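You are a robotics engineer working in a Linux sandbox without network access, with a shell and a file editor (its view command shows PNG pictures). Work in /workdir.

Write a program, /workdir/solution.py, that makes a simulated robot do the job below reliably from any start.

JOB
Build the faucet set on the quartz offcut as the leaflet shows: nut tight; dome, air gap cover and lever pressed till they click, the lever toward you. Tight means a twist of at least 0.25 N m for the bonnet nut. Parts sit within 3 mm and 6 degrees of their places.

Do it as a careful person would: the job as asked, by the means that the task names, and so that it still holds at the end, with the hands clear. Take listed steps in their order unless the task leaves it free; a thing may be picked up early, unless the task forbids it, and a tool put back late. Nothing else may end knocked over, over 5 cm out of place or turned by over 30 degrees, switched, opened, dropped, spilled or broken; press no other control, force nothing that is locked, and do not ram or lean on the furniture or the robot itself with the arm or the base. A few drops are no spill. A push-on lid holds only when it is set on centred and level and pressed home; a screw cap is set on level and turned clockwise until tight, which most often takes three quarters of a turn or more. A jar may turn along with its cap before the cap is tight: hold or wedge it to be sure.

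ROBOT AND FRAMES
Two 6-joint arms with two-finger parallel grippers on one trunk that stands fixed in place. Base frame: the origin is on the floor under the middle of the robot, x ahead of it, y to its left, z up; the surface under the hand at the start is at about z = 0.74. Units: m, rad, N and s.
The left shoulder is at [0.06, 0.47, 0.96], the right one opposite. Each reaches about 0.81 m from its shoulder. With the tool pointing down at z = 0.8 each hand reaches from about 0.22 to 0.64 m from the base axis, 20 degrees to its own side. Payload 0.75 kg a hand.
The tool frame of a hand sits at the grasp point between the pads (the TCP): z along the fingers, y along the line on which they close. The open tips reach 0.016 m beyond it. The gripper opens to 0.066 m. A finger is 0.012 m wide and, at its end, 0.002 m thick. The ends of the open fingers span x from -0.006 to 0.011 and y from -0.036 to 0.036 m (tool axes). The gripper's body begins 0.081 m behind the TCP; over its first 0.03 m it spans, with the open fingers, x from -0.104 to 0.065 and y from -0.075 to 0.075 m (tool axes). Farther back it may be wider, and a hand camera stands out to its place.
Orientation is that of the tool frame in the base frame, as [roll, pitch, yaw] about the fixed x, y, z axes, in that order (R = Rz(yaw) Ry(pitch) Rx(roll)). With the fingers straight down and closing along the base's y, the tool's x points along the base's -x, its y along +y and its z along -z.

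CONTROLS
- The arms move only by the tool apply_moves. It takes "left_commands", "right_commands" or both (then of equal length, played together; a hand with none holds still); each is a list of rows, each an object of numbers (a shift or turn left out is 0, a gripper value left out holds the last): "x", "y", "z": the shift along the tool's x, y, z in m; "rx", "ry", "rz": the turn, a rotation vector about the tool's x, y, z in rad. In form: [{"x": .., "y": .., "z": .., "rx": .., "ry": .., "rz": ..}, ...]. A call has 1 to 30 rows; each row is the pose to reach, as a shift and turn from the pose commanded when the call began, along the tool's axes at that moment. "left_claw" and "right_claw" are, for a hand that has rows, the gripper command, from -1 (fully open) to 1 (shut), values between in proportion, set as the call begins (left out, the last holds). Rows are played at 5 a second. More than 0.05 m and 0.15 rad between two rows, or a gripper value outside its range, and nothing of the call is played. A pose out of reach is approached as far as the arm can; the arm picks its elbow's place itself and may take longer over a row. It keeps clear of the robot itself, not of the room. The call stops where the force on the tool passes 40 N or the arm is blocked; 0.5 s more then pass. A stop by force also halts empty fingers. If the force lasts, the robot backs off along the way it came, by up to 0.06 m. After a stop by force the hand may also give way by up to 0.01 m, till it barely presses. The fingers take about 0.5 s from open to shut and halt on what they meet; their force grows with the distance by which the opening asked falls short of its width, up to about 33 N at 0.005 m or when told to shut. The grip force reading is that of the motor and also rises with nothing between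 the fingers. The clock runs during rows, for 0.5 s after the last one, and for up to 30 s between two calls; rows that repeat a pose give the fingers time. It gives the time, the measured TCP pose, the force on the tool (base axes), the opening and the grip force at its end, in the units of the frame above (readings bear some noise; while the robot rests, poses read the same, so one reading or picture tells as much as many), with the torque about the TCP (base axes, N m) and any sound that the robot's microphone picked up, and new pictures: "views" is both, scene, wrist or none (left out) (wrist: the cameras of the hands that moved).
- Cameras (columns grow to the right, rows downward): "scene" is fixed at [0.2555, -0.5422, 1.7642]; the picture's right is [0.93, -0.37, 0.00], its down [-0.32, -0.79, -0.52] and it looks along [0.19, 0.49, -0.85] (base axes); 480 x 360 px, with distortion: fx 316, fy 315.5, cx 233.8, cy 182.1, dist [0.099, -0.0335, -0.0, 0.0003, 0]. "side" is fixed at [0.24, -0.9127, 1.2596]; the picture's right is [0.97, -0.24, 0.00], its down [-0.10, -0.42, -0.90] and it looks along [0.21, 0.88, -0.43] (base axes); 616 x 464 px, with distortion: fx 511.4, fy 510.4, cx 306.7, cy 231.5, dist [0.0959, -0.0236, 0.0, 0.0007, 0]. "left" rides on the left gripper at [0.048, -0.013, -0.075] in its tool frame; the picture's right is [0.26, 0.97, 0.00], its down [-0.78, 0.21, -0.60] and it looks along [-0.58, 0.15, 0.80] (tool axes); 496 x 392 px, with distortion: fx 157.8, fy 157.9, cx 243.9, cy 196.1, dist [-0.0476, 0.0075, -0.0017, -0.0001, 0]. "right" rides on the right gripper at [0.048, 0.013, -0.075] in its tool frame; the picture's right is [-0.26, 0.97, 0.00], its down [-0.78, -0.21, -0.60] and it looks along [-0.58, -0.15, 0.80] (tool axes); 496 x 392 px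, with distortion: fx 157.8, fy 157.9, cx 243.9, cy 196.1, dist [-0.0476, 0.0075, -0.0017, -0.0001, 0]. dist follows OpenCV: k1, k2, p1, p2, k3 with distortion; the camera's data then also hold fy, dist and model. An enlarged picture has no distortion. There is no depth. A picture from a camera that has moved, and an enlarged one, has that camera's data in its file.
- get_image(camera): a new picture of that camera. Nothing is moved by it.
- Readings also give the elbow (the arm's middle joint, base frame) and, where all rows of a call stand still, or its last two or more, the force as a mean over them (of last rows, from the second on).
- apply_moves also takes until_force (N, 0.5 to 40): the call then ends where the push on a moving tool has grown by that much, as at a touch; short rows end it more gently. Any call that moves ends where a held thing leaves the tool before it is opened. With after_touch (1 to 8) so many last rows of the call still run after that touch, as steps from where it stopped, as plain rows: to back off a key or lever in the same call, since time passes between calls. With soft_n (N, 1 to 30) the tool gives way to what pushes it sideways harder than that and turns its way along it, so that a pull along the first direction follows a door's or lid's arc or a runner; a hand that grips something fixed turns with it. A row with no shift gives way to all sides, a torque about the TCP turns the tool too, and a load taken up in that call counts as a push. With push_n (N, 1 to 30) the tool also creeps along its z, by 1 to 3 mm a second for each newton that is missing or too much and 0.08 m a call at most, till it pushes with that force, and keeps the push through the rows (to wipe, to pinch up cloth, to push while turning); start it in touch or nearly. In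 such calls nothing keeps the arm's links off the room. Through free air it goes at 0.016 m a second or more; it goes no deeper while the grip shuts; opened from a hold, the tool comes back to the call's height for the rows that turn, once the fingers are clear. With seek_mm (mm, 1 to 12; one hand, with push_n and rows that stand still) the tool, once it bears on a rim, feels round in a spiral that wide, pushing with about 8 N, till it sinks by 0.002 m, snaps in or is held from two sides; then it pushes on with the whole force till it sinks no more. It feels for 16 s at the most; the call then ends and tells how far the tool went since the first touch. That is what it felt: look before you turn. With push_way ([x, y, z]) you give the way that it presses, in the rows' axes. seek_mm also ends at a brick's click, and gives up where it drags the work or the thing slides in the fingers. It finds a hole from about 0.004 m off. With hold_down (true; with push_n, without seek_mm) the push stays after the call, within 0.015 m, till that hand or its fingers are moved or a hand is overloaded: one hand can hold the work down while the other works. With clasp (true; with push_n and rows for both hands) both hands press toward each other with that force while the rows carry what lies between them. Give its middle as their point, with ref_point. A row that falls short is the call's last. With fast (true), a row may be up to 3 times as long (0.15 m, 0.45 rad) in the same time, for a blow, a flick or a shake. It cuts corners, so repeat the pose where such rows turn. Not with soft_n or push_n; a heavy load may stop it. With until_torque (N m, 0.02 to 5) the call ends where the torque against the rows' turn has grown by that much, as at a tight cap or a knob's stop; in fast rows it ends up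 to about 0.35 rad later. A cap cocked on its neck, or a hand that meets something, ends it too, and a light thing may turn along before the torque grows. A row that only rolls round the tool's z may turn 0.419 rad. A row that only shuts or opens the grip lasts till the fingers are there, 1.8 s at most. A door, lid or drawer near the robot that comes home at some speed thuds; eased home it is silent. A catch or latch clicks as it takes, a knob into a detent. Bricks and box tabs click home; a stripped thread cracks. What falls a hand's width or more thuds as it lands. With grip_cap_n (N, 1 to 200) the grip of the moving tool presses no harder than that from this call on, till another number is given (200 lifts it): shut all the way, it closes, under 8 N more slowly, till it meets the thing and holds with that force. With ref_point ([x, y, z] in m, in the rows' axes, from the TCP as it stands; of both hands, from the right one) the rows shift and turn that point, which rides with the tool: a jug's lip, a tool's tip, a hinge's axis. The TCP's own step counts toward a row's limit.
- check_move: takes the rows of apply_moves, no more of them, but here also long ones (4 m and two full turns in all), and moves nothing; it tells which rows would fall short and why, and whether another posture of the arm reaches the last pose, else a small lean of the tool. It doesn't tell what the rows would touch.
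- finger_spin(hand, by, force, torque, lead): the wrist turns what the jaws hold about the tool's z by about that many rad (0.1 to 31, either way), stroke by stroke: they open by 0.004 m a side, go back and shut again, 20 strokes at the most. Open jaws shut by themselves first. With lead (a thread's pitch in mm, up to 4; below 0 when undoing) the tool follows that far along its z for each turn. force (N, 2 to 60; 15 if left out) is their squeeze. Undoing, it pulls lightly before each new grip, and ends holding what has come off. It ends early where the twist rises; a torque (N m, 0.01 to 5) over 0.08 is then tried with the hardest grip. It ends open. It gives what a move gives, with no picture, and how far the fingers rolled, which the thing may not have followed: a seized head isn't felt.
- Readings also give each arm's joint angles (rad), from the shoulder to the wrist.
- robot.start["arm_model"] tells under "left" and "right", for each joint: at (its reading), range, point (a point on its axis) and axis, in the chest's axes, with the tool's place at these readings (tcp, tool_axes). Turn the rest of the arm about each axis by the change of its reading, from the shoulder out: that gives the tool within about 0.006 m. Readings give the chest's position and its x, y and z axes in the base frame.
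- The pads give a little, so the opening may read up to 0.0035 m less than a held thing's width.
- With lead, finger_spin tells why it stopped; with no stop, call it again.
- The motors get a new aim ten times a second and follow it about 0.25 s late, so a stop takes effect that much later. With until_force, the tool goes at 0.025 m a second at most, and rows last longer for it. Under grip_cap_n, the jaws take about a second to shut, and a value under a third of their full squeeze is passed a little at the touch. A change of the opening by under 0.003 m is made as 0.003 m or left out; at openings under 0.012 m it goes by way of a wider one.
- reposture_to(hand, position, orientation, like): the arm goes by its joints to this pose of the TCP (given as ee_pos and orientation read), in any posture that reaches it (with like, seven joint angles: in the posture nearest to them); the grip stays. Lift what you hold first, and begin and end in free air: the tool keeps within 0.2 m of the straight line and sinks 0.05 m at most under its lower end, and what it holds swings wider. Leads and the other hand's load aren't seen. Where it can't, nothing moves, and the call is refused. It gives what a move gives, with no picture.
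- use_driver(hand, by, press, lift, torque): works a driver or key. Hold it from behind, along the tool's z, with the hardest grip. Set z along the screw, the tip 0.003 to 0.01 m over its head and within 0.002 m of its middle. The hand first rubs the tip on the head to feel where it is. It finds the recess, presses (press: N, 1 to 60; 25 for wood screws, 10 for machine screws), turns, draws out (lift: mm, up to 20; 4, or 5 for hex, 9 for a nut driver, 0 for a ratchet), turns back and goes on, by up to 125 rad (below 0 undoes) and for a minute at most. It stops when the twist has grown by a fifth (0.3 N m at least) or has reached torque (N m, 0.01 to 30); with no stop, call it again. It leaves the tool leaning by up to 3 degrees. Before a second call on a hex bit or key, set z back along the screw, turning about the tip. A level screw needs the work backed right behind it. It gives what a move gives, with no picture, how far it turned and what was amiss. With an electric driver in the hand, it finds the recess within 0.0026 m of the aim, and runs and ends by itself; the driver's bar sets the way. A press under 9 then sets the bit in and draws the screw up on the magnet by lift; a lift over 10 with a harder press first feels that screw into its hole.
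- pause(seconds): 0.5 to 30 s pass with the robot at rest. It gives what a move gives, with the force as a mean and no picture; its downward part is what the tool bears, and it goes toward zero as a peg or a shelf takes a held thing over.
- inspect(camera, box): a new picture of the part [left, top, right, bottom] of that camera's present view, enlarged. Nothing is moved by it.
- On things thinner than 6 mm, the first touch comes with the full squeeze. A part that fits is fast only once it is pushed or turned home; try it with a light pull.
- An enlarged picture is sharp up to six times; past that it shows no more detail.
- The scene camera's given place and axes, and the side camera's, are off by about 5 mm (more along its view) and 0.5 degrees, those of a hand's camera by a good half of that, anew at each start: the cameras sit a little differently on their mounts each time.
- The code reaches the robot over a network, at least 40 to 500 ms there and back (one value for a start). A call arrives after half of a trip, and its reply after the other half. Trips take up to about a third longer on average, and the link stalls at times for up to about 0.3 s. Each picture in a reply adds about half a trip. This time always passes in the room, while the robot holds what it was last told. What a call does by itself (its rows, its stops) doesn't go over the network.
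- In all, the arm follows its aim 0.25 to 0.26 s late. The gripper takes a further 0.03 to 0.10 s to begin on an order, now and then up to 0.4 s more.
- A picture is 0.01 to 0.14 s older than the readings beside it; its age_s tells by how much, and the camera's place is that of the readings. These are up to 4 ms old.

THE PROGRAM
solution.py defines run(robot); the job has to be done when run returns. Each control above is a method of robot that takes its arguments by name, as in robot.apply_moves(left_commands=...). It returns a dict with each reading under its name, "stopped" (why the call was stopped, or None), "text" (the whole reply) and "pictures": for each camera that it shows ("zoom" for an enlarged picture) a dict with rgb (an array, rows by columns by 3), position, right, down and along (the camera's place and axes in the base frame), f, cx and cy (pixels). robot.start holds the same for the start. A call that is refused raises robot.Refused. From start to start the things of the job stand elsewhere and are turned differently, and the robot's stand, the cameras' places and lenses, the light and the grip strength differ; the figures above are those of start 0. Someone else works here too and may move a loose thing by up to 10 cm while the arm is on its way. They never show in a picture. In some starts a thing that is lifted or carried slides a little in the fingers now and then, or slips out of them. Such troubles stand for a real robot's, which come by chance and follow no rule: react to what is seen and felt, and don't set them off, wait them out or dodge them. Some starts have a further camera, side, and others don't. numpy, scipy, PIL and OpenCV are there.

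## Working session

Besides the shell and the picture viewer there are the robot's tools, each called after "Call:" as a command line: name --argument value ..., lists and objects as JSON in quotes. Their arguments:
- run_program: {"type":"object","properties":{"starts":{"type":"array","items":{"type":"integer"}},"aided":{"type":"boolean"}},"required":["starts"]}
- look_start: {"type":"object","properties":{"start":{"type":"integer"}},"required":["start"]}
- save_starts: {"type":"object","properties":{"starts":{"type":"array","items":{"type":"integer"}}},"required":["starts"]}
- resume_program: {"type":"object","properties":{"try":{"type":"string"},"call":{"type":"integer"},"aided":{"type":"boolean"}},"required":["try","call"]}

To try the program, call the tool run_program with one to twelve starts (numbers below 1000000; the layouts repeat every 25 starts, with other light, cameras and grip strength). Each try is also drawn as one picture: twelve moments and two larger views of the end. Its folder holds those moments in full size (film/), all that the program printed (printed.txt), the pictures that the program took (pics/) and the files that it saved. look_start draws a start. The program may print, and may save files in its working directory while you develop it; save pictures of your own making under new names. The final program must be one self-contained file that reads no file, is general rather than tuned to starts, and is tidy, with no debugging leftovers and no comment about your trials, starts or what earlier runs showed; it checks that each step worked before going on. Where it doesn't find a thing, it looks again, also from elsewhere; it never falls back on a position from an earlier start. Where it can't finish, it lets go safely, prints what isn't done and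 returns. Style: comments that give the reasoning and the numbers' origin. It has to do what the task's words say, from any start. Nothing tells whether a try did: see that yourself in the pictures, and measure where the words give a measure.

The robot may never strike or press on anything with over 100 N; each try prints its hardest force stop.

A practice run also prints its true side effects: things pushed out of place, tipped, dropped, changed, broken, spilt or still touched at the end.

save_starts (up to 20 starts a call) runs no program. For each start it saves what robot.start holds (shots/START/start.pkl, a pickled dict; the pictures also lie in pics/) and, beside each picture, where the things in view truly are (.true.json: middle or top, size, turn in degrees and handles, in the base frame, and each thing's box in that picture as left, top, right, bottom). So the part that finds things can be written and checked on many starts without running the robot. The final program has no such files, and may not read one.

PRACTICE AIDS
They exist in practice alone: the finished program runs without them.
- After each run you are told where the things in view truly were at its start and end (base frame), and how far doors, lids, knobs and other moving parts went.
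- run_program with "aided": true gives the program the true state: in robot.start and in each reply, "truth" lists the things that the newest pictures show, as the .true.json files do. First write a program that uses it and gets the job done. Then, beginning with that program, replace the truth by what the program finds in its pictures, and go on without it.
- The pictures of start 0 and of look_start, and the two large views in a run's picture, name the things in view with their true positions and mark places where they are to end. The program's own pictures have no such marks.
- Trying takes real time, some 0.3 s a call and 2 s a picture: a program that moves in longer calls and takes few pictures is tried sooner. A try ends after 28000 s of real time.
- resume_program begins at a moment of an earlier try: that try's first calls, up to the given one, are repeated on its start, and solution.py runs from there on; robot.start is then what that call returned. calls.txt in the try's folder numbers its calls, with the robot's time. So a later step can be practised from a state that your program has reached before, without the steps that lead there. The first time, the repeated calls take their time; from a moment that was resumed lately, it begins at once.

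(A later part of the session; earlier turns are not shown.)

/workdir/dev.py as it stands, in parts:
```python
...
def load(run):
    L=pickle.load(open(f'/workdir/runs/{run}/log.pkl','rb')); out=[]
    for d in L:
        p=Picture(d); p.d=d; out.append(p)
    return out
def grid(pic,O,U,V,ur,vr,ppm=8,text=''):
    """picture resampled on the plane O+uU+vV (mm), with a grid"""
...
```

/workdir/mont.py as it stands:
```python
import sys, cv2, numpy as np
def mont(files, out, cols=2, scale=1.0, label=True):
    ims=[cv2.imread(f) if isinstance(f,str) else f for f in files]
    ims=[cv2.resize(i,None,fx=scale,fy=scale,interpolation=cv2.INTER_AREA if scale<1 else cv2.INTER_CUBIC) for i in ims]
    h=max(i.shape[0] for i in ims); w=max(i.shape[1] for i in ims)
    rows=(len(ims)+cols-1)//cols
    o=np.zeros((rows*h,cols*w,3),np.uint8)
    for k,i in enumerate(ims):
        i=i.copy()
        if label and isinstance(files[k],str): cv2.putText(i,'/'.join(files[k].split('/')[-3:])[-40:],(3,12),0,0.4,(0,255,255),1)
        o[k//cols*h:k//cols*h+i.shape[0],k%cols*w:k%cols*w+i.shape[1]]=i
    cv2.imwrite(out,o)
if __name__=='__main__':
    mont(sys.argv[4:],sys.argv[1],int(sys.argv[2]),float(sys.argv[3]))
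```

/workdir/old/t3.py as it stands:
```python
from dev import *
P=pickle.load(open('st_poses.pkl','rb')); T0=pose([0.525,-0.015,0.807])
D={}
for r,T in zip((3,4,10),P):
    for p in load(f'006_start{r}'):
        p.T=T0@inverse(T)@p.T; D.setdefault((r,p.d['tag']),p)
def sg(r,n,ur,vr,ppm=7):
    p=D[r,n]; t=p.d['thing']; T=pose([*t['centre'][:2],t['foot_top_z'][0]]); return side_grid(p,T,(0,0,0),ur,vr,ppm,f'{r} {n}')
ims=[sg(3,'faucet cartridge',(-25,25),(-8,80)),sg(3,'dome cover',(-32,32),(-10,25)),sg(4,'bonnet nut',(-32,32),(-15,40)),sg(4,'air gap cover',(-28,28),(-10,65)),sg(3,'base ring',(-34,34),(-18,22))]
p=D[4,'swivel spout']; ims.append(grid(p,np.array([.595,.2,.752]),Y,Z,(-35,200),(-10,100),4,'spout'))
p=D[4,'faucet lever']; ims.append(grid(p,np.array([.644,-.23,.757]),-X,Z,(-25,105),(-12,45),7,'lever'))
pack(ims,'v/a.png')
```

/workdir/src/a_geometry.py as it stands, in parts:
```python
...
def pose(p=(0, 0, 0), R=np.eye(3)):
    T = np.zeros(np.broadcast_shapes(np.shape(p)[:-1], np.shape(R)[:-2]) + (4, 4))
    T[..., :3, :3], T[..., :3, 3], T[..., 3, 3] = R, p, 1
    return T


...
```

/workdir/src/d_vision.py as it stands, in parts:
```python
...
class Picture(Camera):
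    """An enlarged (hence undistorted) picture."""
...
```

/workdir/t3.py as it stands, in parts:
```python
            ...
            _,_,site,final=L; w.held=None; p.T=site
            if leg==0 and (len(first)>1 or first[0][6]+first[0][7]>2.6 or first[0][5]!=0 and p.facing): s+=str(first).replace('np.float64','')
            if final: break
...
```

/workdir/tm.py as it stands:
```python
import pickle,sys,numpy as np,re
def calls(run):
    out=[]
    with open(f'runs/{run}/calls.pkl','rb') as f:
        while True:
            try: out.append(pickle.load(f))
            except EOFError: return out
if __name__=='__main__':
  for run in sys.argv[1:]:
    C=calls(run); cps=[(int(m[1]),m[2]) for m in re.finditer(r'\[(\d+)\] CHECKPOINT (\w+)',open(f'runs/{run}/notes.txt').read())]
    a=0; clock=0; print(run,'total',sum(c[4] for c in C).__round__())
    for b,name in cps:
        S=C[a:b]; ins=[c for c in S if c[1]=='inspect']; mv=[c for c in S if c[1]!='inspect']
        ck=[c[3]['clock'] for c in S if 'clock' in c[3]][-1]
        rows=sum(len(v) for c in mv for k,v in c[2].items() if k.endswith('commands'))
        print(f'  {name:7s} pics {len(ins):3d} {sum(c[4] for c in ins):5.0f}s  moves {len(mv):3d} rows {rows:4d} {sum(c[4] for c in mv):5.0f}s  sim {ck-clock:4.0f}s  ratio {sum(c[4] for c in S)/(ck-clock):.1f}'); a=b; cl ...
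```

```bash
cd /workdir; cat > acc.py <<'E'
# truth at "settled" before each entry, against the final truth, in the frame of the slab at that time
import sys,re,numpy as np
from tm import calls
names={'base ring':'base ring','lower bearing ring':'bearing ring','upper bearing ring':'bearing ring','spout':'swivel spout','cartridge':'faucet cartridge','nut':'bonnet nut','dome':'dome cover','lever':'faucet lever','air gap cover':'air gap cover','soap pump':'soap pump'}
for run in sys.argv[1:]:
    C=calls(run); lines=open(f'runs/{run}/notes.txt').read().splitlines(); held=None; out=[]
    def T(n,name,back=True):
        for c in (C[:n][::-1]):
            L=[t for t in c[3].get('truth',[]) if t['name']==name]
            if L: return max(L,key=lambda t:t['centre'][2])
    for k,l in enumerate(lines):
        m=re.match(r'\[(\d+)\] #\d+ held (.*) ev=',l)
        if m: held=m[2]
        m=re.match(r'\[(\d+)\] settled off=\[\s*(\S+)\s+(\S+)',l)
        if m:
            n=int(m[1]); end=[int(re.match(r'\[(\d+)',x)[1]) for x in lines[k:] if 'mounted' in x or 'TROUBLE' in x][0]
            a,b=T(n,names[held]),T(end,names[held]); d=(np.array(a['centre'])-b['centre'])*1000
            w=sum('wiggled' in x for x in lines[k:] if int(re.match(r'\[(\d+)',x)[1])<=end)
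            out.append(f"{held.split()[0][:5]} {d[0]-float(m[2]):.1f},{d[1]-float(m[3]):.1f} y{(a['yaw']-b['yaw']+180)%360-180:.0f} t{a['tilt']}"+'!'*w)
    print(run[-3:],' | '.join(out))
E
python acc.py 019_start150 019_start151 019_start154 019_start163
```

```text
150 base 0.0,-2.0 y0 t0! | lower -0.2,-0.4 y0 t1 | spout -3.0,0.5 y1 t1 | upper -0.6,-0.1 y-1 t1! | cartr 0.9,0.7 y0 t0 | nut -0.5,0.6 y-2 t0 | dome 1.3,1.6 y-5 t1 | lever -0.5,-0.8 y1 t4!!! | air -1.4,0.5 y2 t1 | soap -14.8,-6.9 y-25 t5
151 base -0.1,-0.6 y0 t1 | lower 0.8,0.6 y0 t1 | spout 1.0,0.3 y-1 t1 | upper -0.2,-0.2 y0 t0 | cartr 1.4,1.4 y0 t1 | nut 0.2,-0.3 y1 t0 | dome 1.5,1.6 y-1 t1 | lever -4.0,-3.2 y3 t3!!! | air -1.1,1.6 y0 t0 | soap -10.5,-1.8 y-17 t1
154 base -0.3,0.5 y0 t1 | lower -0.8,0.6 y0 t1 | spout -0.2,-0.5 y0 t1 | upper 0.3,0.7 y0 t1 | cartr 0.1,1.8 y0 t1 | nut 0.4,0.3 y0 t0 | dome -1.2,-0.7 y5 t0 | lever -0.4,0.1 y0 t2 | air -0.6,0.6 y4 t2 | soap -9.0,-1.2 y-14 t1
163 base 0.8,-0.9 y-1 t1 | lower -1.4,-0.2 y-1 t1 | spout 0.4,-0.5 y0 t0 | upper -0.2,-0.4 y1 t1 | cartr 1.4,1.5 y0 t0! | nut 0.3,-0.1 y0 t0 | dome 0.8,0.0 y3 t0 | lever -1.6,0.3 y1 t2
```

```bash
cd /workdir; sed 's/np.float64//g' runs/019_start163/notes.txt | grep -E "found|identify" | uniq -f2 | awk -F'[][]' '$2<=230 || ($2>=642 && $2<=670)' | cut -c1-150; cat t4.py
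```

```text
[69]    found shape=BEARING_RING like=1.65 ev=12.12 next=[0.96 1.65 1.68 1.68 1.68] T=[-75.5 298.5 -45.9   1.5  -0. ]
[69]    found shape=BEARING_RING like=1.65 ev=10.38 next=[0.96 0.96] T=[-76.1 384.1 -44.6   1.1  -0. ]
[69]    found shape=BASE_RING like=1.33 ev=18.42 next=[] T=[-74.9 213.6 -45.2   0.6   0.1]
[69]    found shape=NUT like=1.25 ev=28.73 next=[0.93] T=[-139.9 -146.2  -42.1    1.1   48.3]
[69]    found shape=LEVER like=1.08 ev=30.96 next=[0.81 0.86] T=[  45.7 -250.7  -37.8    0.8   96.2]
[69]    found shape=DOME like=1.13 ev=11.36 next=[] T=[ -87.7 -348.2  -48.1    3.    17.2]
[69]    found shape=COVER like=1.09 ev=13.87 next=[0.92 0.91 0.92] T=[ 239.7  264.9  -42.1  176.5 -169.3]
[69]    found shape=CARTRIDGE like=1.06 ev=14.90 next=[] T=[-135.8  -55.9  -17.4    0.5   78.4]
[69] #16 identify missing=[spout soap pump]
[110]    found shape=PUMP like=0.84 ev=13.16 next=[] T=[  58.6 -432.7  -53.5   33.9  -15.4]
[110] #32 identify missing=[spout]
[114]    found shape=BASE_RING like=1.31 ev=28.03 next=[] T=[-75.  214.4 -43.1   0.2  -0. ]
[114] #52 identify missing=[]
[154]    found shape=BEARING_RING like=1.56 ev=21.63 next=[] T=[-75.5 299.3 -46.1   1.    0.1]
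[154] #65 identify missing=[]
[220]    found shape=BEARING_RING like=1.65 ev=11.24 next=[] T=[-74.8 384.1 -44.    0.9   0. ]
[220]    found shape=NUT like=1.25 ev=29.02 next=[] T=[-139.5 -146.2  -42.5    1.1 -122.8]
[220]    found shape=LEVER like=1.07 ev=30.72 next=[0.82 0.86] T=[  45.8 -251.2  -37.4    0.6   96.2]
[220]    found shape=CARTRIDGE like=1.10 ev=16.53 next=[] T=[-135.4  -56.   -17.9    0.5   80.4]
[220]    found shape=DOME like=1.13 ev=11.47 next=[0.87] T=[ -87.4 -348.2  -48.1    1.1   81.9]
[220]    found shape=SPOUT like=0.89 ev=29.52 next=[] T=[164.7 245.5 -23.8   1.6  11. ]
[220]    found shape=COVER like=0.90 ev=19.17 next=[] T=[ 216.  -277.5  -45.    87.9  -63.5]
[220]    found shape=PUMP like=0.88 ev=13.33 next=[] T=[  62.2 -433.1  -51.3   42.3  -17.8]
[220] #78 identify missing=[]
[225]    found shape=SPOUT like=0.91 ev=16.85 next=[] T=[166.3 246.1 -24.8   2.2  11.1]
[225] #94 identify missing=[]
[647]    found shape=COVER like=1.17 ev=16.92 next=[0.91 0.99] T=[ 214.8 -272.5  -44.8   90.8   95.5]
[647] #238 identify missing=[]
[654]    found shape=COVER like=1.16 ev=18.29 next=[0.87] T=[ 214.8 -272.4  -44.7   90.9   98.8]
[654] #240 identify missing=[]
[661]    found shape=COVER like=1.14 ev=14.93 next=[0.87] T=[ 216.8 -272.6  -44.3   87.3  -60.1]
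[661] #242 identify missing=[]
[668]    found shape=COVER like=1.15 ev=15.70 next=[0.89] T=[ 216.6 -272.3  -44.6   87.4  -84.6]
[668] #244 identify missing=[]
from t3 import *
import dev
def why(run,name):
    w=fake(rdir('014_start'+run).split('/')[-1]); k=[p.name for p in w.parts].index(name); p=w.parts[k]
    for q in w.parts[:k]: q.T=q.seat; q.mounted=True
    print(run,name,'middle',(p.middle*1000).round(),'tilt',np.arccos(p.T[2,2])/DEG,'yaw',bearing(p.T[:3,0])/DEG,'bottom',(apply(p.T,p.shape.hull)[:,2].min()*1000).round(1),'truth',truths(rdir('014_start'+run).split('/')[-1])[name]['c']*1000,'leaf',w.leaflet[0][1][1,3])
    poses=np.array([g.pose for g in p.grasps]); tools=p.T@poses; cloud=w.cloud(p)
    for arm in w.arms:
        aw=awkwardness(arm.joints(tools)); aw2=awkwardness(arm.joints(raised(tools,p.lift))); ok=np.flatnonzero(np.isfinite(aw+aw2))
        hr=w.headroom(arm,tools[ok],max(g.opening for g in p.grasps))
        rm=np.array([min(w.room(arm,raised(tools[g],h),cloud,p.grasps[g].opening,6*MM) for h in (0,.015,.035)) for g in ok])
        print('  ',arm.side,'reach',len(ok),'headroom ok',(hr>-0.7*MM).sum(),'best',(hr.max()*1000).round(1) if len(ok) else None,'room ok',(rm>-.5*MM).sum(),'both',((hr>-0.7*MM)&(rm>-.5*MM)).sum(),'stagings',len(w.stagings(p)))
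    try:
        arm,grasp,site,final=w.plan(p); print('  ',LEGS[-1])
        w.held,w.hold,w.grasp,w.holder=p,inverse(grasp.pose),grasp,arm; arm.q=arm.joints(raised(p.T@grasp.pose,p.lift)); _,_,site,final=w.plan(p); print('  ',LEGS[-1]); w.held=None; p.T=site
        if not final: w.plan(p); print('  ',LEGS[-1])
    except Trouble as e: print('  ',e)
for a in sys.argv[1:]: why(*a.split(':'))
```

```bash
cd /workdir; python - <<'E'
import pickle
st=pickle.load(open('runs/019_start163/start.pkl','rb'))
print(st['arm_model']['right']['range']); print(st['arm_model']['left']['range'])
E
ls runs | head -40 | tr '\n' ' '; ls runs/019_start163/film | head -20
```

```text
[[-3.05433, 3.05433], [-1.81514, 1.22173], [0.0, 0.0], [0.03491, 3.10669], [-3.05433, 3.05433], [-1.8326, 2.19911], [-3.05433, 3.05433]]
[[-3.05433, 3.05433], [-1.81514, 1.22173], [0.0, 0.0], [0.03491, 3.10669], [-3.05433, 3.05433], [-1.8326, 2.19911], [-3.05433, 3.05433]]
002_start1 003_start0 004_start0 005_start0 006_start10 006_start2 006_start3 006_start4 008_start2 009_start0 010_start0 010_start1 010_start6 011_start0 011_start1 012_start2 013_start2 013_start27 013_start52 013_start77 014_start100 014_start101 014_start103 014_start104 014_start106 014_start108 014_start109 014_start110 014_start112 014_start113 014_start116 014_start119 015_start125 015_start126 015_start128 015_start129 015_start131 015_start133 015_start134 015_start135 00_0s.png
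01_43s.png
02_94s.png
03_156s.png
04_255s.png
05_367s.png
06_544s.png
07_752s.png
08_980s.png
09_1205s.png
10_1411s.png
11_1607s.png
```

```bash
cd /workdir; cat > t12.py <<'E'
from dev import *
st=pickle.load(open('runs/019_start163/start.pkl','rb')); print(st['pictures'].keys())
import glob
st=pickle.load(open(sorted(glob.glob('shots/*/start.pkl'))[0],'rb'))
d=st['pictures']['side']; K=np.array([[d['f'],0,d['cx']],[0,d['fy'],d['cy']],[0,0,1]])
d=dict(d); d['rgb']=cv2.undistort(d['rgb'],K,np.array(d['dist'],float)); p=Picture(d)
T=pose(st['right_ee_pos'],Rotation.from_euler('xyz',st['right_orientation']).as_matrix())
im=grid(p,T[:3,3],T[:3,0],-T[:3,2],(-150,100),(-30,230),ppm=4)
im=np.clip((im/255.)**0.6*255,0,255).astype(np.uint8)
cv2.imwrite('v/a.png',im)
E
python t12.py
```

```text
dict_keys(['scene', 'right', 'left', 'side'])
```

View /workdir/v/a.png

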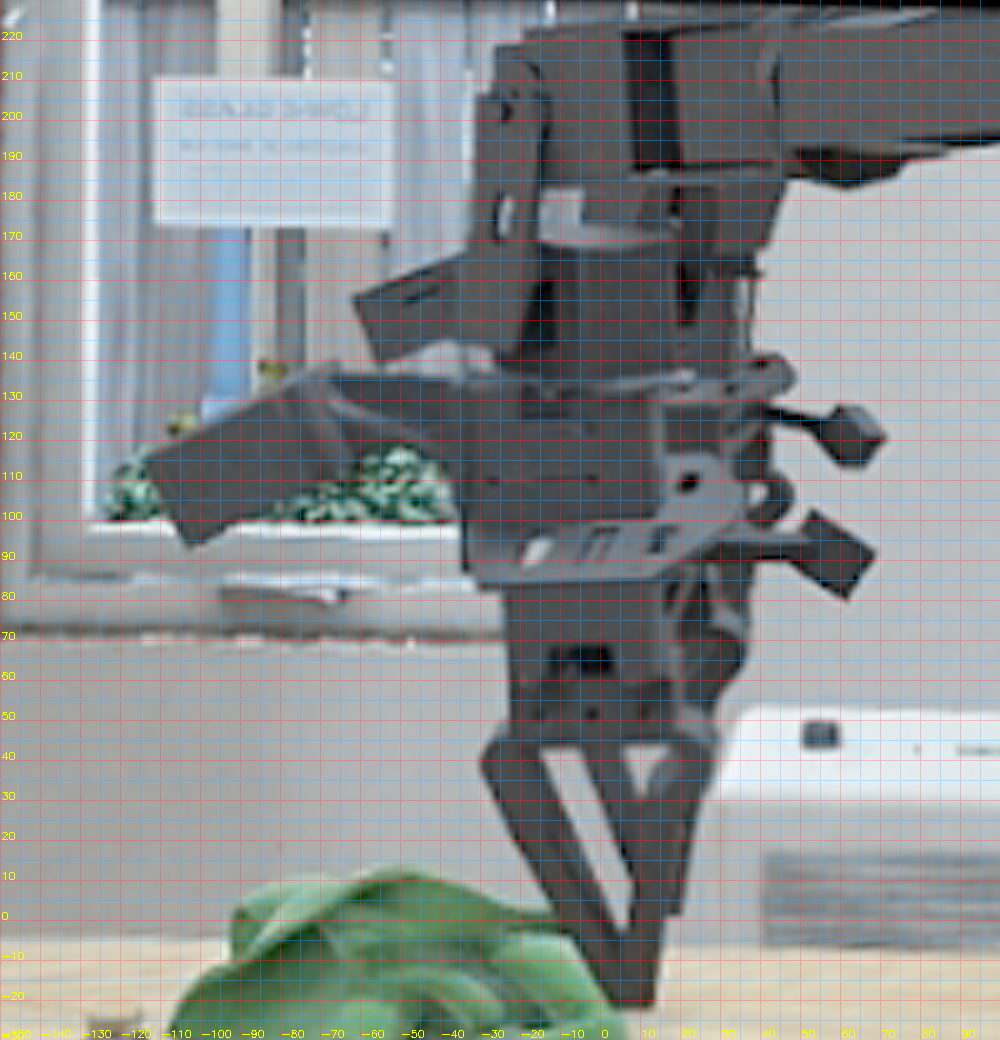

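```bash
cd /workdir; ls; wc src/*; cat mk.py
```

```text
acc.py
base.py
both.sh
cal.pkl
cl.py
dev.py
ev.py
fv.py
lst.py
mk.py
mon.sh
mont.py
old
pics
runs
sh.py
shots
show.py
solution.py
src
st_poses.pkl
start0
t.py
t10.py
t11.py
t12.py
t2.py
t3.py
t4.py
t5.py
t6.py
t7.py
t8.py
t9.py
tm.py
tr.py
v
x
    98    339   2637 src/a_geometry.py
   188   1193   9017 src/b_shapes.py
    96    907   6221 src/c_models.py
   281   2113  15955 src/d_vision.py
   302   1930  15527 src/e_arm.py
   136   1122   7594 src/f_parts.py
   201   1663  11929 src/f_search.py
   261   1951  15503 src/g_plan.py
   226   1626  13047 src/h_eyes.py
   339   1871  17002 src/i_hands.py
    14     41    424 src/j_run.py
  2142  14756 114856 total
import sys,glob
s=''.join(open(f).read() for f in sorted(glob.glob('/workdir/src/*.py')))
for f in sys.argv[1:]: s+='\n\n'+open(f).read()
compile(s,'solution.py','exec')
open('/workdir/solution.py','w').write(s); print(len(s.splitlines()),'lines')
```

```bash
cd /workdir; cat src/i_hands.py
```

```text
# ----------------------------------------------------------------------------
# Handling the parts
# ----------------------------------------------------------------------------

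# The nut sinks 1.5 mm a turn and is home after four turns.
PITCH, NUT_HOME = 1.5 * MM, 68.3 * MM


class Hands(Eyes):
    @staticmethod
    def upward(tool):
        """The way up along which fingers leave a part without rubbing on it."""
        return unit(Z - tool[2, 1] * tool[:3, 1])

    def rise(self, arm, height, **options):
        arm.follow(arm.line(moved(arm.tool(), height * self.upward(arm.tool()))), speed=0.06, rest=1, **options)

    def approach(self, arm, part, grasp):
        """Comes down on a part with open fingers, looking at it twice on the way."""
        def over(height):
            tool = part.T @ grasp.pose
            return moved(tool, height * self.upward(tool))

        top = max(apply(part.T, part.shape.hull)[:, 2].max(), 0, part.clear * part.on_post(part.T))
        self.travel(arm, arm.joints(over(top + 0.03 - over(0)[2, 3])), WIDEST)
        self.sight(arm, part, 4 * MM)
        arm.follow(arm.line(over(0.022)), speed=0.08, opening=grasp.opening, rest=1)
        if self.sight(arm, part, 2.5 * MM) > 9 * MM:
            raise Trouble(f"the {part.name} has been moved")
        arm.follow(arm.line(over(0.012)), speed=0.05, rest=1)
        arm.follow(arm.line(over(MM)), speed=0.03, rest=1)
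        arm.settle(over(0), 1.2 * MM)
        note("at grasp", off=difference(arm.tool(), over(0)) * 1000)
        if norm(difference(arm.tool(), over(0))[:3]) > 5 * MM:
            raise Trouble(f"the hand doesn't get to the {part.name}")

    def shut(self, arm, part, grasp, force=200):
        arm.set_grip(0, 4 if force == 200 else 6, grip_cap_n=force)
        note("gripped", width=arm.width * 1000, wanted=grasp.width * 1000, force=arm.reply[arm.side + "_gripper_force"])
        if force == 200:
            self.check_grip(arm, part, grasp)

    def pick(self, arm, part, grasp):
        self.approach(arm, part, grasp)
        self.shut(arm, part, grasp)
        self.held, self.hold, self.grasp, self.holder = part, inverse(arm.tool()) @ part.T, grasp, arm
        arm.follow(arm.line(raised(arm.tool(), part.lift)), speed=0.05, rest=1)

    def release(self, rise):
        arm, part = self.holder, self.held
        part.T, self.held = arm.tool() @ self.hold, None
        arm.set_grip(self.grasp.opening, 2)
        self.rise(arm, rise)

    def put(self, site):
        """Sets the held part down for a new grip."""
        arm, part = self.holder, self.held
        self.travel(arm, arm.joints(raised(site @ inverse(self.hold), 0.03)))
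        self.sight_held()
        goal = site @ inverse(self.hold)
        goal = raised(goal, max(-1 * MM, 0.5 * MM - self.headroom(arm, goal, self.grasp.opening)))
        arm.follow(arm.line(raised(goal, 6 * MM)), speed=0.05, rest=1)
        for _ in range(3):
            arm.follow([arm.joints(goal)], speed=0.02, rest=1)
            note("put", off=difference(arm.tool(), goal) * 1000)
            if difference(arm.tool(), goal)[2] < 1.8 * MM:
                break
        self.release(0.04)
        part.T = moved(site, (part.T - site)[:3, 3] * [1, 1, 0])

    def insert(self, site):
        """Lowers the held part over its post, presses it and lets go."""
        arm, part, planned, clicks = self.holder, self.held, self.hold, self.holder.clicks

        def at(z, shift=(0, 0, 0), turn=0):
            return moved(raised(site, z - site[2, 3]), shift, turn * Z) @ inverse(self.hold)

        def height():
            return (arm.tool() @ self.hold)[2, 3]

        def look():
            self.sight_entry()
            if angle_between(self.hold[:3, 2], planned[:3, 2]) > 12 * DEG or norm((self.hold - planned)[:3, 3]) > 8 * MM:
                raise Trouble(f"the {part.name} has shifted in the fingers")

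        self.travel(arm, arm.joints(at(part.clear + 12 * MM)))
        look()
        if part.clear > part.entry:
            arm.settle(at(part.clear + 6 * MM), 2 * MM, 3)
            arm.follow(arm.line(at(part.entry + 8 * MM)), speed=0.04, rest=1)
            look()
        arm.settle(at(part.entry + 5 * MM), 1 * MM, 4)
        note("settled", off=difference(arm.tool(), at(part.entry + 5 * MM)) * 1000)

        # The arm is soft (about 3 mm a newton), so a part that catches is pushed only lightly.
        drop = overreach(inverse(self.hold))
        bottom, entered, stalls = site[2, 3] + drop, part.entry - 8 * MM, 0
        rest = np.linspace(entered, bottom + (MM if drop else -2 * MM), 2 + int((entered - bottom) / 0.012))
        for z in np.r_[part.entry, part.entry - 4 * MM, rest]:
            arm.follow([arm.joints(at(z))], speed=0.03, rest=1)
            note("down", z=z * 1000, off=difference(arm.tool(), at(z)) * 1000, F=np.array(arm.reply[arm.side + "_ft_force"]))
            if z == entered:
                # A part that has caught on one side swings in the fingers instead of stopping them.
                hold = self.hold
                look()
                self.hold = hold
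            while height() > max(z + 3.5 * MM, bottom + 5 * MM):
                stalls += 1
                if stalls > 3:
                    raise Trouble(f"the {part.name} jams")
                look()
                here = height()
                arm.settle(at(here + 3 * MM), 1 * MM, 3)
                # Feels for the way in along a circle, a keyed part turning to and fro as well.
                circle = [at(here - MM, 0.8 * MM * stalls * spin(Z, phase)[0], (part.facing == "keyed") * 3 * DEG * stalls * np.sin(phase))
                          for phase in np.arange(9) * np.pi / 4]
                arm.follow(arm.joints(np.array([at(here - MM)] + circle)), speed=0.02, force=-2 * stalls * Z)
                arm.follow([arm.joints(at(min(z, height())))], speed=0.03, rest=1)
                note("wiggled", stalls=stalls, before=here * 1000, after=height() * 1000)
        if not drop:
            self.bear_down(arm, np.linspace(0, part.press, 2 + part.press // 7)[1:], clicks)
        part.fast = bool(part.presses) and arm.clicks > clicks
        self.release(max(0.03, part.clear + 0.02 - arm.tool()[2, 3]))

    @staticmethod
    def bear_down(arm, forces, clicks):
        """Presses ever harder till there is a click, and eases off again."""
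        for force in forces:
            if arm.clicks == clicks and not arm.reply["stopped"]:
                arm.bear(-force * Z)
                note("press", N=force, z=arm.tool()[2, 3] * 1000, F=np.array(arm.reply[arm.side + "_ft_force"]), w=arm.width * 1000)
        arm.bear()

    def press(self, part):
        """Presses on a part's top with the fingertips, harder than a pinch can."""
        arm, grasp, _ = self.sweep(part, part.presses, 0)
        clicks = arm.clicks
        self.approach(arm, part, grasp)
        arm.follow([arm.joints(raised(part.T @ grasp.pose, -6 * MM))], speed=0.02, rest=1)
        self.bear_down(arm, (8, 16, 24, 30, 36, 50), clicks)
        part.fast = arm.clicks > clicks
        self.rise(arm, 0.03)

    @staticmethod
    def arc(arm, part, grasp, start, end):
        """Readings along the way of a grasp as the part turns about its axis."""
        turns = np.linspace(start, end, 2 + int(abs(end - start) / (8 * DEG)))[1:]
        return arm.joints(part.T @ pose(R=spin(Z, turns)) @ grasp.pose)

    def tighten(self, nut):
        """Screws the nut down by strokes round its axis.

        The slab is loose, and a hand that went on turning a tight nut would
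        drag it along. So the strokes are made with a light grip, which slips
        at about 0.4 N m, till the nut sinks no more.
        """
        arm, grasp, turn = self.sweep(nut, nut.handles, -150 * DEG)
        note("sweep", arm=arm.side, turn=turn / DEG, tilt=np.arccos(-grasp.pose[2, 2]) / DEG)
        yaw, before = bearing(nut.T[:3, 0]), np.inf
        self.approach(arm, nut, grasp)
        for _ in range(int(7 * 2 * np.pi / -turn)):
            # Seen from one posture, the height repeats to 0.05 mm.
            self.measure(nut, [arm.look(nut.T[:3, 3], 0.065)])
            nut.T = pose(nut.T[2, 3] * Z, spin(Z, yaw))
            sunk, before = before - nut.T[2, 3], nut.T[2, 3]
            if sunk < 0.3 * PITCH * -turn / (2 * np.pi):
                nut.fast = self.withstands(arm, nut, grasp, turn)
                if nut.fast:
                    break
            arm.settle(nut.T @ grasp.pose, 1.5 * MM, 3)
            self.shut(arm, nut, grasp, 8)
            for start, end in pairwise(np.linspace(0, turn, 4)):
                arm.follow(self.arc(arm, nut, grasp, start, end), speed=0.13, force=-2 * Z, rest=1)
                # Fingers that slip begin to drag the nut sideways; on a free one they stray 2.5 mm at most.
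                if norm((arm.tool() - nut.T @ pose(R=spin(Z, end)) @ grasp.pose)[:2, 3]) > 4 * MM:
                    break
            note("stroke", z=before * 1000, end=end / DEG, M=arm.reply[arm.side + "_moment"][2], off=difference(arm.tool(), nut.T @ pose(R=spin(Z, end)) @ grasp.pose) * 1000)
            arm.follow([arm.q], opening=WIDEST, rest=1)
            arm.follow(self.arc(arm, nut, grasp, end, 0), rest=1)
        self.rise(arm, 0.06)

    def withstands(self, arm, nut, grasp, turn):
        """Twists the nut with the hardest grip, following it as it yields. Returns
        whether it stood still under 0.7 N m, which leaves the 0.25 N m asked for
        after the joints' friction has had its share."""
        # Shoulder and elbow have the most friction: this is done where they needn't move.
        turns = np.linspace(0, turn, 16)
        q = arm.joints(nut.T @ pose(R=spin(Z, turns)) @ grasp.pose)
        k = np.abs(np.diff(q, axis=0)[:, 1:3]).sum(1).argmin()
        way = np.clip((q[k + 1] - q[k]) / (turns[0] - turns[1]) / 0.2, -1, 1)
        arm.follow(self.arc(arm, nut, grasp, 0, turns[k]), rest=1)
        arm.settle(nut.T @ pose(R=spin(Z, turns[k])) @ grasp.pose, 1.5 * MM, 3)
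        self.shut(arm, nut, grasp)
        # A free nut follows by 3 degrees a time; the pads creep by about 0.3.
        yaws, still = [], False
        while len(yaws) < 12 and not still:
            arm.bear(twist=-0.7 * Z, way=way)
            yaws.append(bearing(arm.tool()[:3, 1]))
            still = len(yaws) > 4 and abs(wrap(yaws[-1] - yaws[-4])) < 1.5 * DEG
            note("twist", yaw=yaws[-1] / DEG, F=np.array(arm.reply[arm.side + "_ft_force"]), M=np.array(arm.reply[arm.side + "_moment"]) * 100, at=arm.tool()[:3, 3] * 1000, nut=truth(self, "nut"), slab=truth(self, "quartz"))
        arm.bear()
        arm.set_grip(WIDEST, 2)
        arm.follow(self.arc(arm, nut, grasp, turns[k], 0), rest=1)
        return still

    def swivel(self, part):
        """Turns a mounted part till its front faces the robot."""
        for _ in range(6):
            if abs(bearing(part.T[:3, 0])) < 2.5 * DEG:
                return
            arm, grasp, turn = self.sweep(part, part.handles, -bearing(part.T[:3, 0]))
            note("swivel", arm=arm.side, turn=turn / DEG)
            self.approach(arm, part, grasp)
            self.shut(arm, part, grasp, 12)
            arm.follow(self.arc(arm, part, grasp, 0, turn), speed=0.08, rest=1)
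            part.T = part.T @ pose(R=spin(Z, turn))
            arm.settle(part.T @ grasp.pose, 1.5 * MM, 3)
            arm.set_grip(grasp.opening, 2)
            self.rise(arm, 0.03)
            self.measure(part)
        raise Trouble(f"the {part.name} doesn't stay turned toward the robot")

    def fasten(self, part):
        """Finishes a part that is on its post. Returns False if it has to be taken off and set on anew."""
        def within(height):
            return part.T[2, 3] < part.seat[2, 3] + height and part.T[2, 2] > np.cos(5 * DEG)

        self.measure(part)
        if part.shape is NUT and within(2.5 * MM):
            self.tighten(part)
            self.measure(part)
            if not part.fast or part.T[2, 3] > NUT_HOME + 2 * MM:
                raise Trouble("the nut isn't tight")
        elif part.presses and not part.fast and within(8 * MM):
            self.press(part)
            self.measure(part)
        if not (part.fast if part.presses else within(2.5 * MM)):
            return False
        if part.facing == "swivels":
            self.swivel(part)
        part.T = pose(NUT_HOME * Z if part.shape is NUT else part.seat[:3, 3], spin(Z, bearing(part.T[:3, 0])))
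        part.mounted = True
        return True

    def recover(self):
        """Takes all force off, and lifts the hands clear of what they were at."""
        for arm in self.arms:
            if not arm.parked:
                arm.follow([arm.q], rest=1, may_stop=True)
                part, rise = self.held if arm is self.holder else None, 0.04
                if part:
                    part.T = arm.tool() @ self.hold
                    if arm.width > self.grasp.width / 2:
                        self.grasp = self.grasp._replace(width=arm.width)
                        rise = part.lift if part.on_post(part.T) else 0.01
                    else:
                        self.held, part.T = None, part.T if part.on_post(part.T) else dropped(part.shape, part.T)
                elif arm.grip == 0 and arm.width > 2 * MM:
                    arm.set_grip(min(arm.width + 0.014, WIDEST), may_stop=True)
                self.rise(arm, rise, may_stop=True)
                with suppress(self.robot.Refused):
                    arm.synchronise()

    def lay_aside(self):
        """Sets the held part down just as it hangs in the fingers."""
        arm, part = self.holder, self.held
        part.T = arm.tool() @ self.hold
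        spots = np.unique([apply(T, part.shape.middle).round(3) for T in self.stagings(part)], axis=0)
        sites = np.array([dropped(part.shape, moved(orbit(part.T, part.middle, yaw * Z), spot - part.middle))
                          for spot in spots for yaw in YAWS])
        tools, cloud = sites @ inverse(self.hold), self.cloud(part)
        tools = raised(tools, np.maximum(-self.headroom(arm, tools), 0))
        tree, cost = cKDTree(cloud), awkwardness(arm.joints(tools)) + 20 * tools[:, 2, 3]
        for k in np.argsort(cost)[:np.isfinite(cost).sum()]:
            if min(self.room(arm, tools[k], cloud), tree.query(apply(sites[k], part.shape.cloud))[0].min()) > 10 * MM:
                return self.put(sites[k])
        raise Trouble(f"there is no place to put the {part.name} down")

    def mount(self, part):
        """Brings a part to its seat and fastens it, starting over after any trouble."""
        shunned, tries, reason = [], 0, f"the {part.name} doesn't go home"
        for _ in range(14):
            try:
                if not self.held:
                    if part.T is None or not part.on_post(part.T):
                        self.locate(part)
                    elif self.fasten(part):
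                        return
                    leg = self.plan(part, shunned, part.sure)
                    if leg is None:
                        raise Trouble(f"no grip brings the {part.name} to its seat")
                    shunned.append((leg.arm, part.T @ leg.grasp.pose))
                    self.pick(leg.arm, part, leg.grasp)
                    tries = 0
                self.sight_held()
                # A grip that has failed twice, or on a cartridge whose key wasn't seen, is given up.
                leg = self.plan(part, direct=part.sure and tries < 2)
                tries += 1
                if leg is None or tries > 4:
                    self.lay_aside()
                elif leg.final:
                    self.insert(leg.site)
                else:
                    self.put(leg.site)
            except (Trouble, self.robot.Refused) as trouble:
                note("TROUBLE", what=trouble)
                reason = str(trouble)
                self.recover()
        raise Trouble(reason)

    def prepare(self):
        """Calibrates both arms and finds the parts."""
        left, right = self.arms
        for arm in self.arms:
            arm.assume(pose([0.55, 0, 0.74 - TABLE_TOP * MM]))
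            arm.synchronise()
            arm.find_tips()
        self.find_slab(right)
        self.calibrate(right)
        left.assume(right.root @ inverse(right.base))
        self.calibrate(left)
        self.survey()

    def review(self):
        """Later steps may have brushed against what swivels."""
        for part in self.parts:
            if part.facing == "swivels":
                self.mount(part)

    def withdraw(self):
        """Puts down what is held and draws both arms back."""
        for step in [self.lay_aside] * bool(self.held) + [partial(self.travel, arm, PARKED) for arm in self.arms if not arm.parked]:
            try:
                step()
            except (Trouble, self.robot.Refused) as trouble:
                print("While withdrawing:", trouble)
                self.recover()
```

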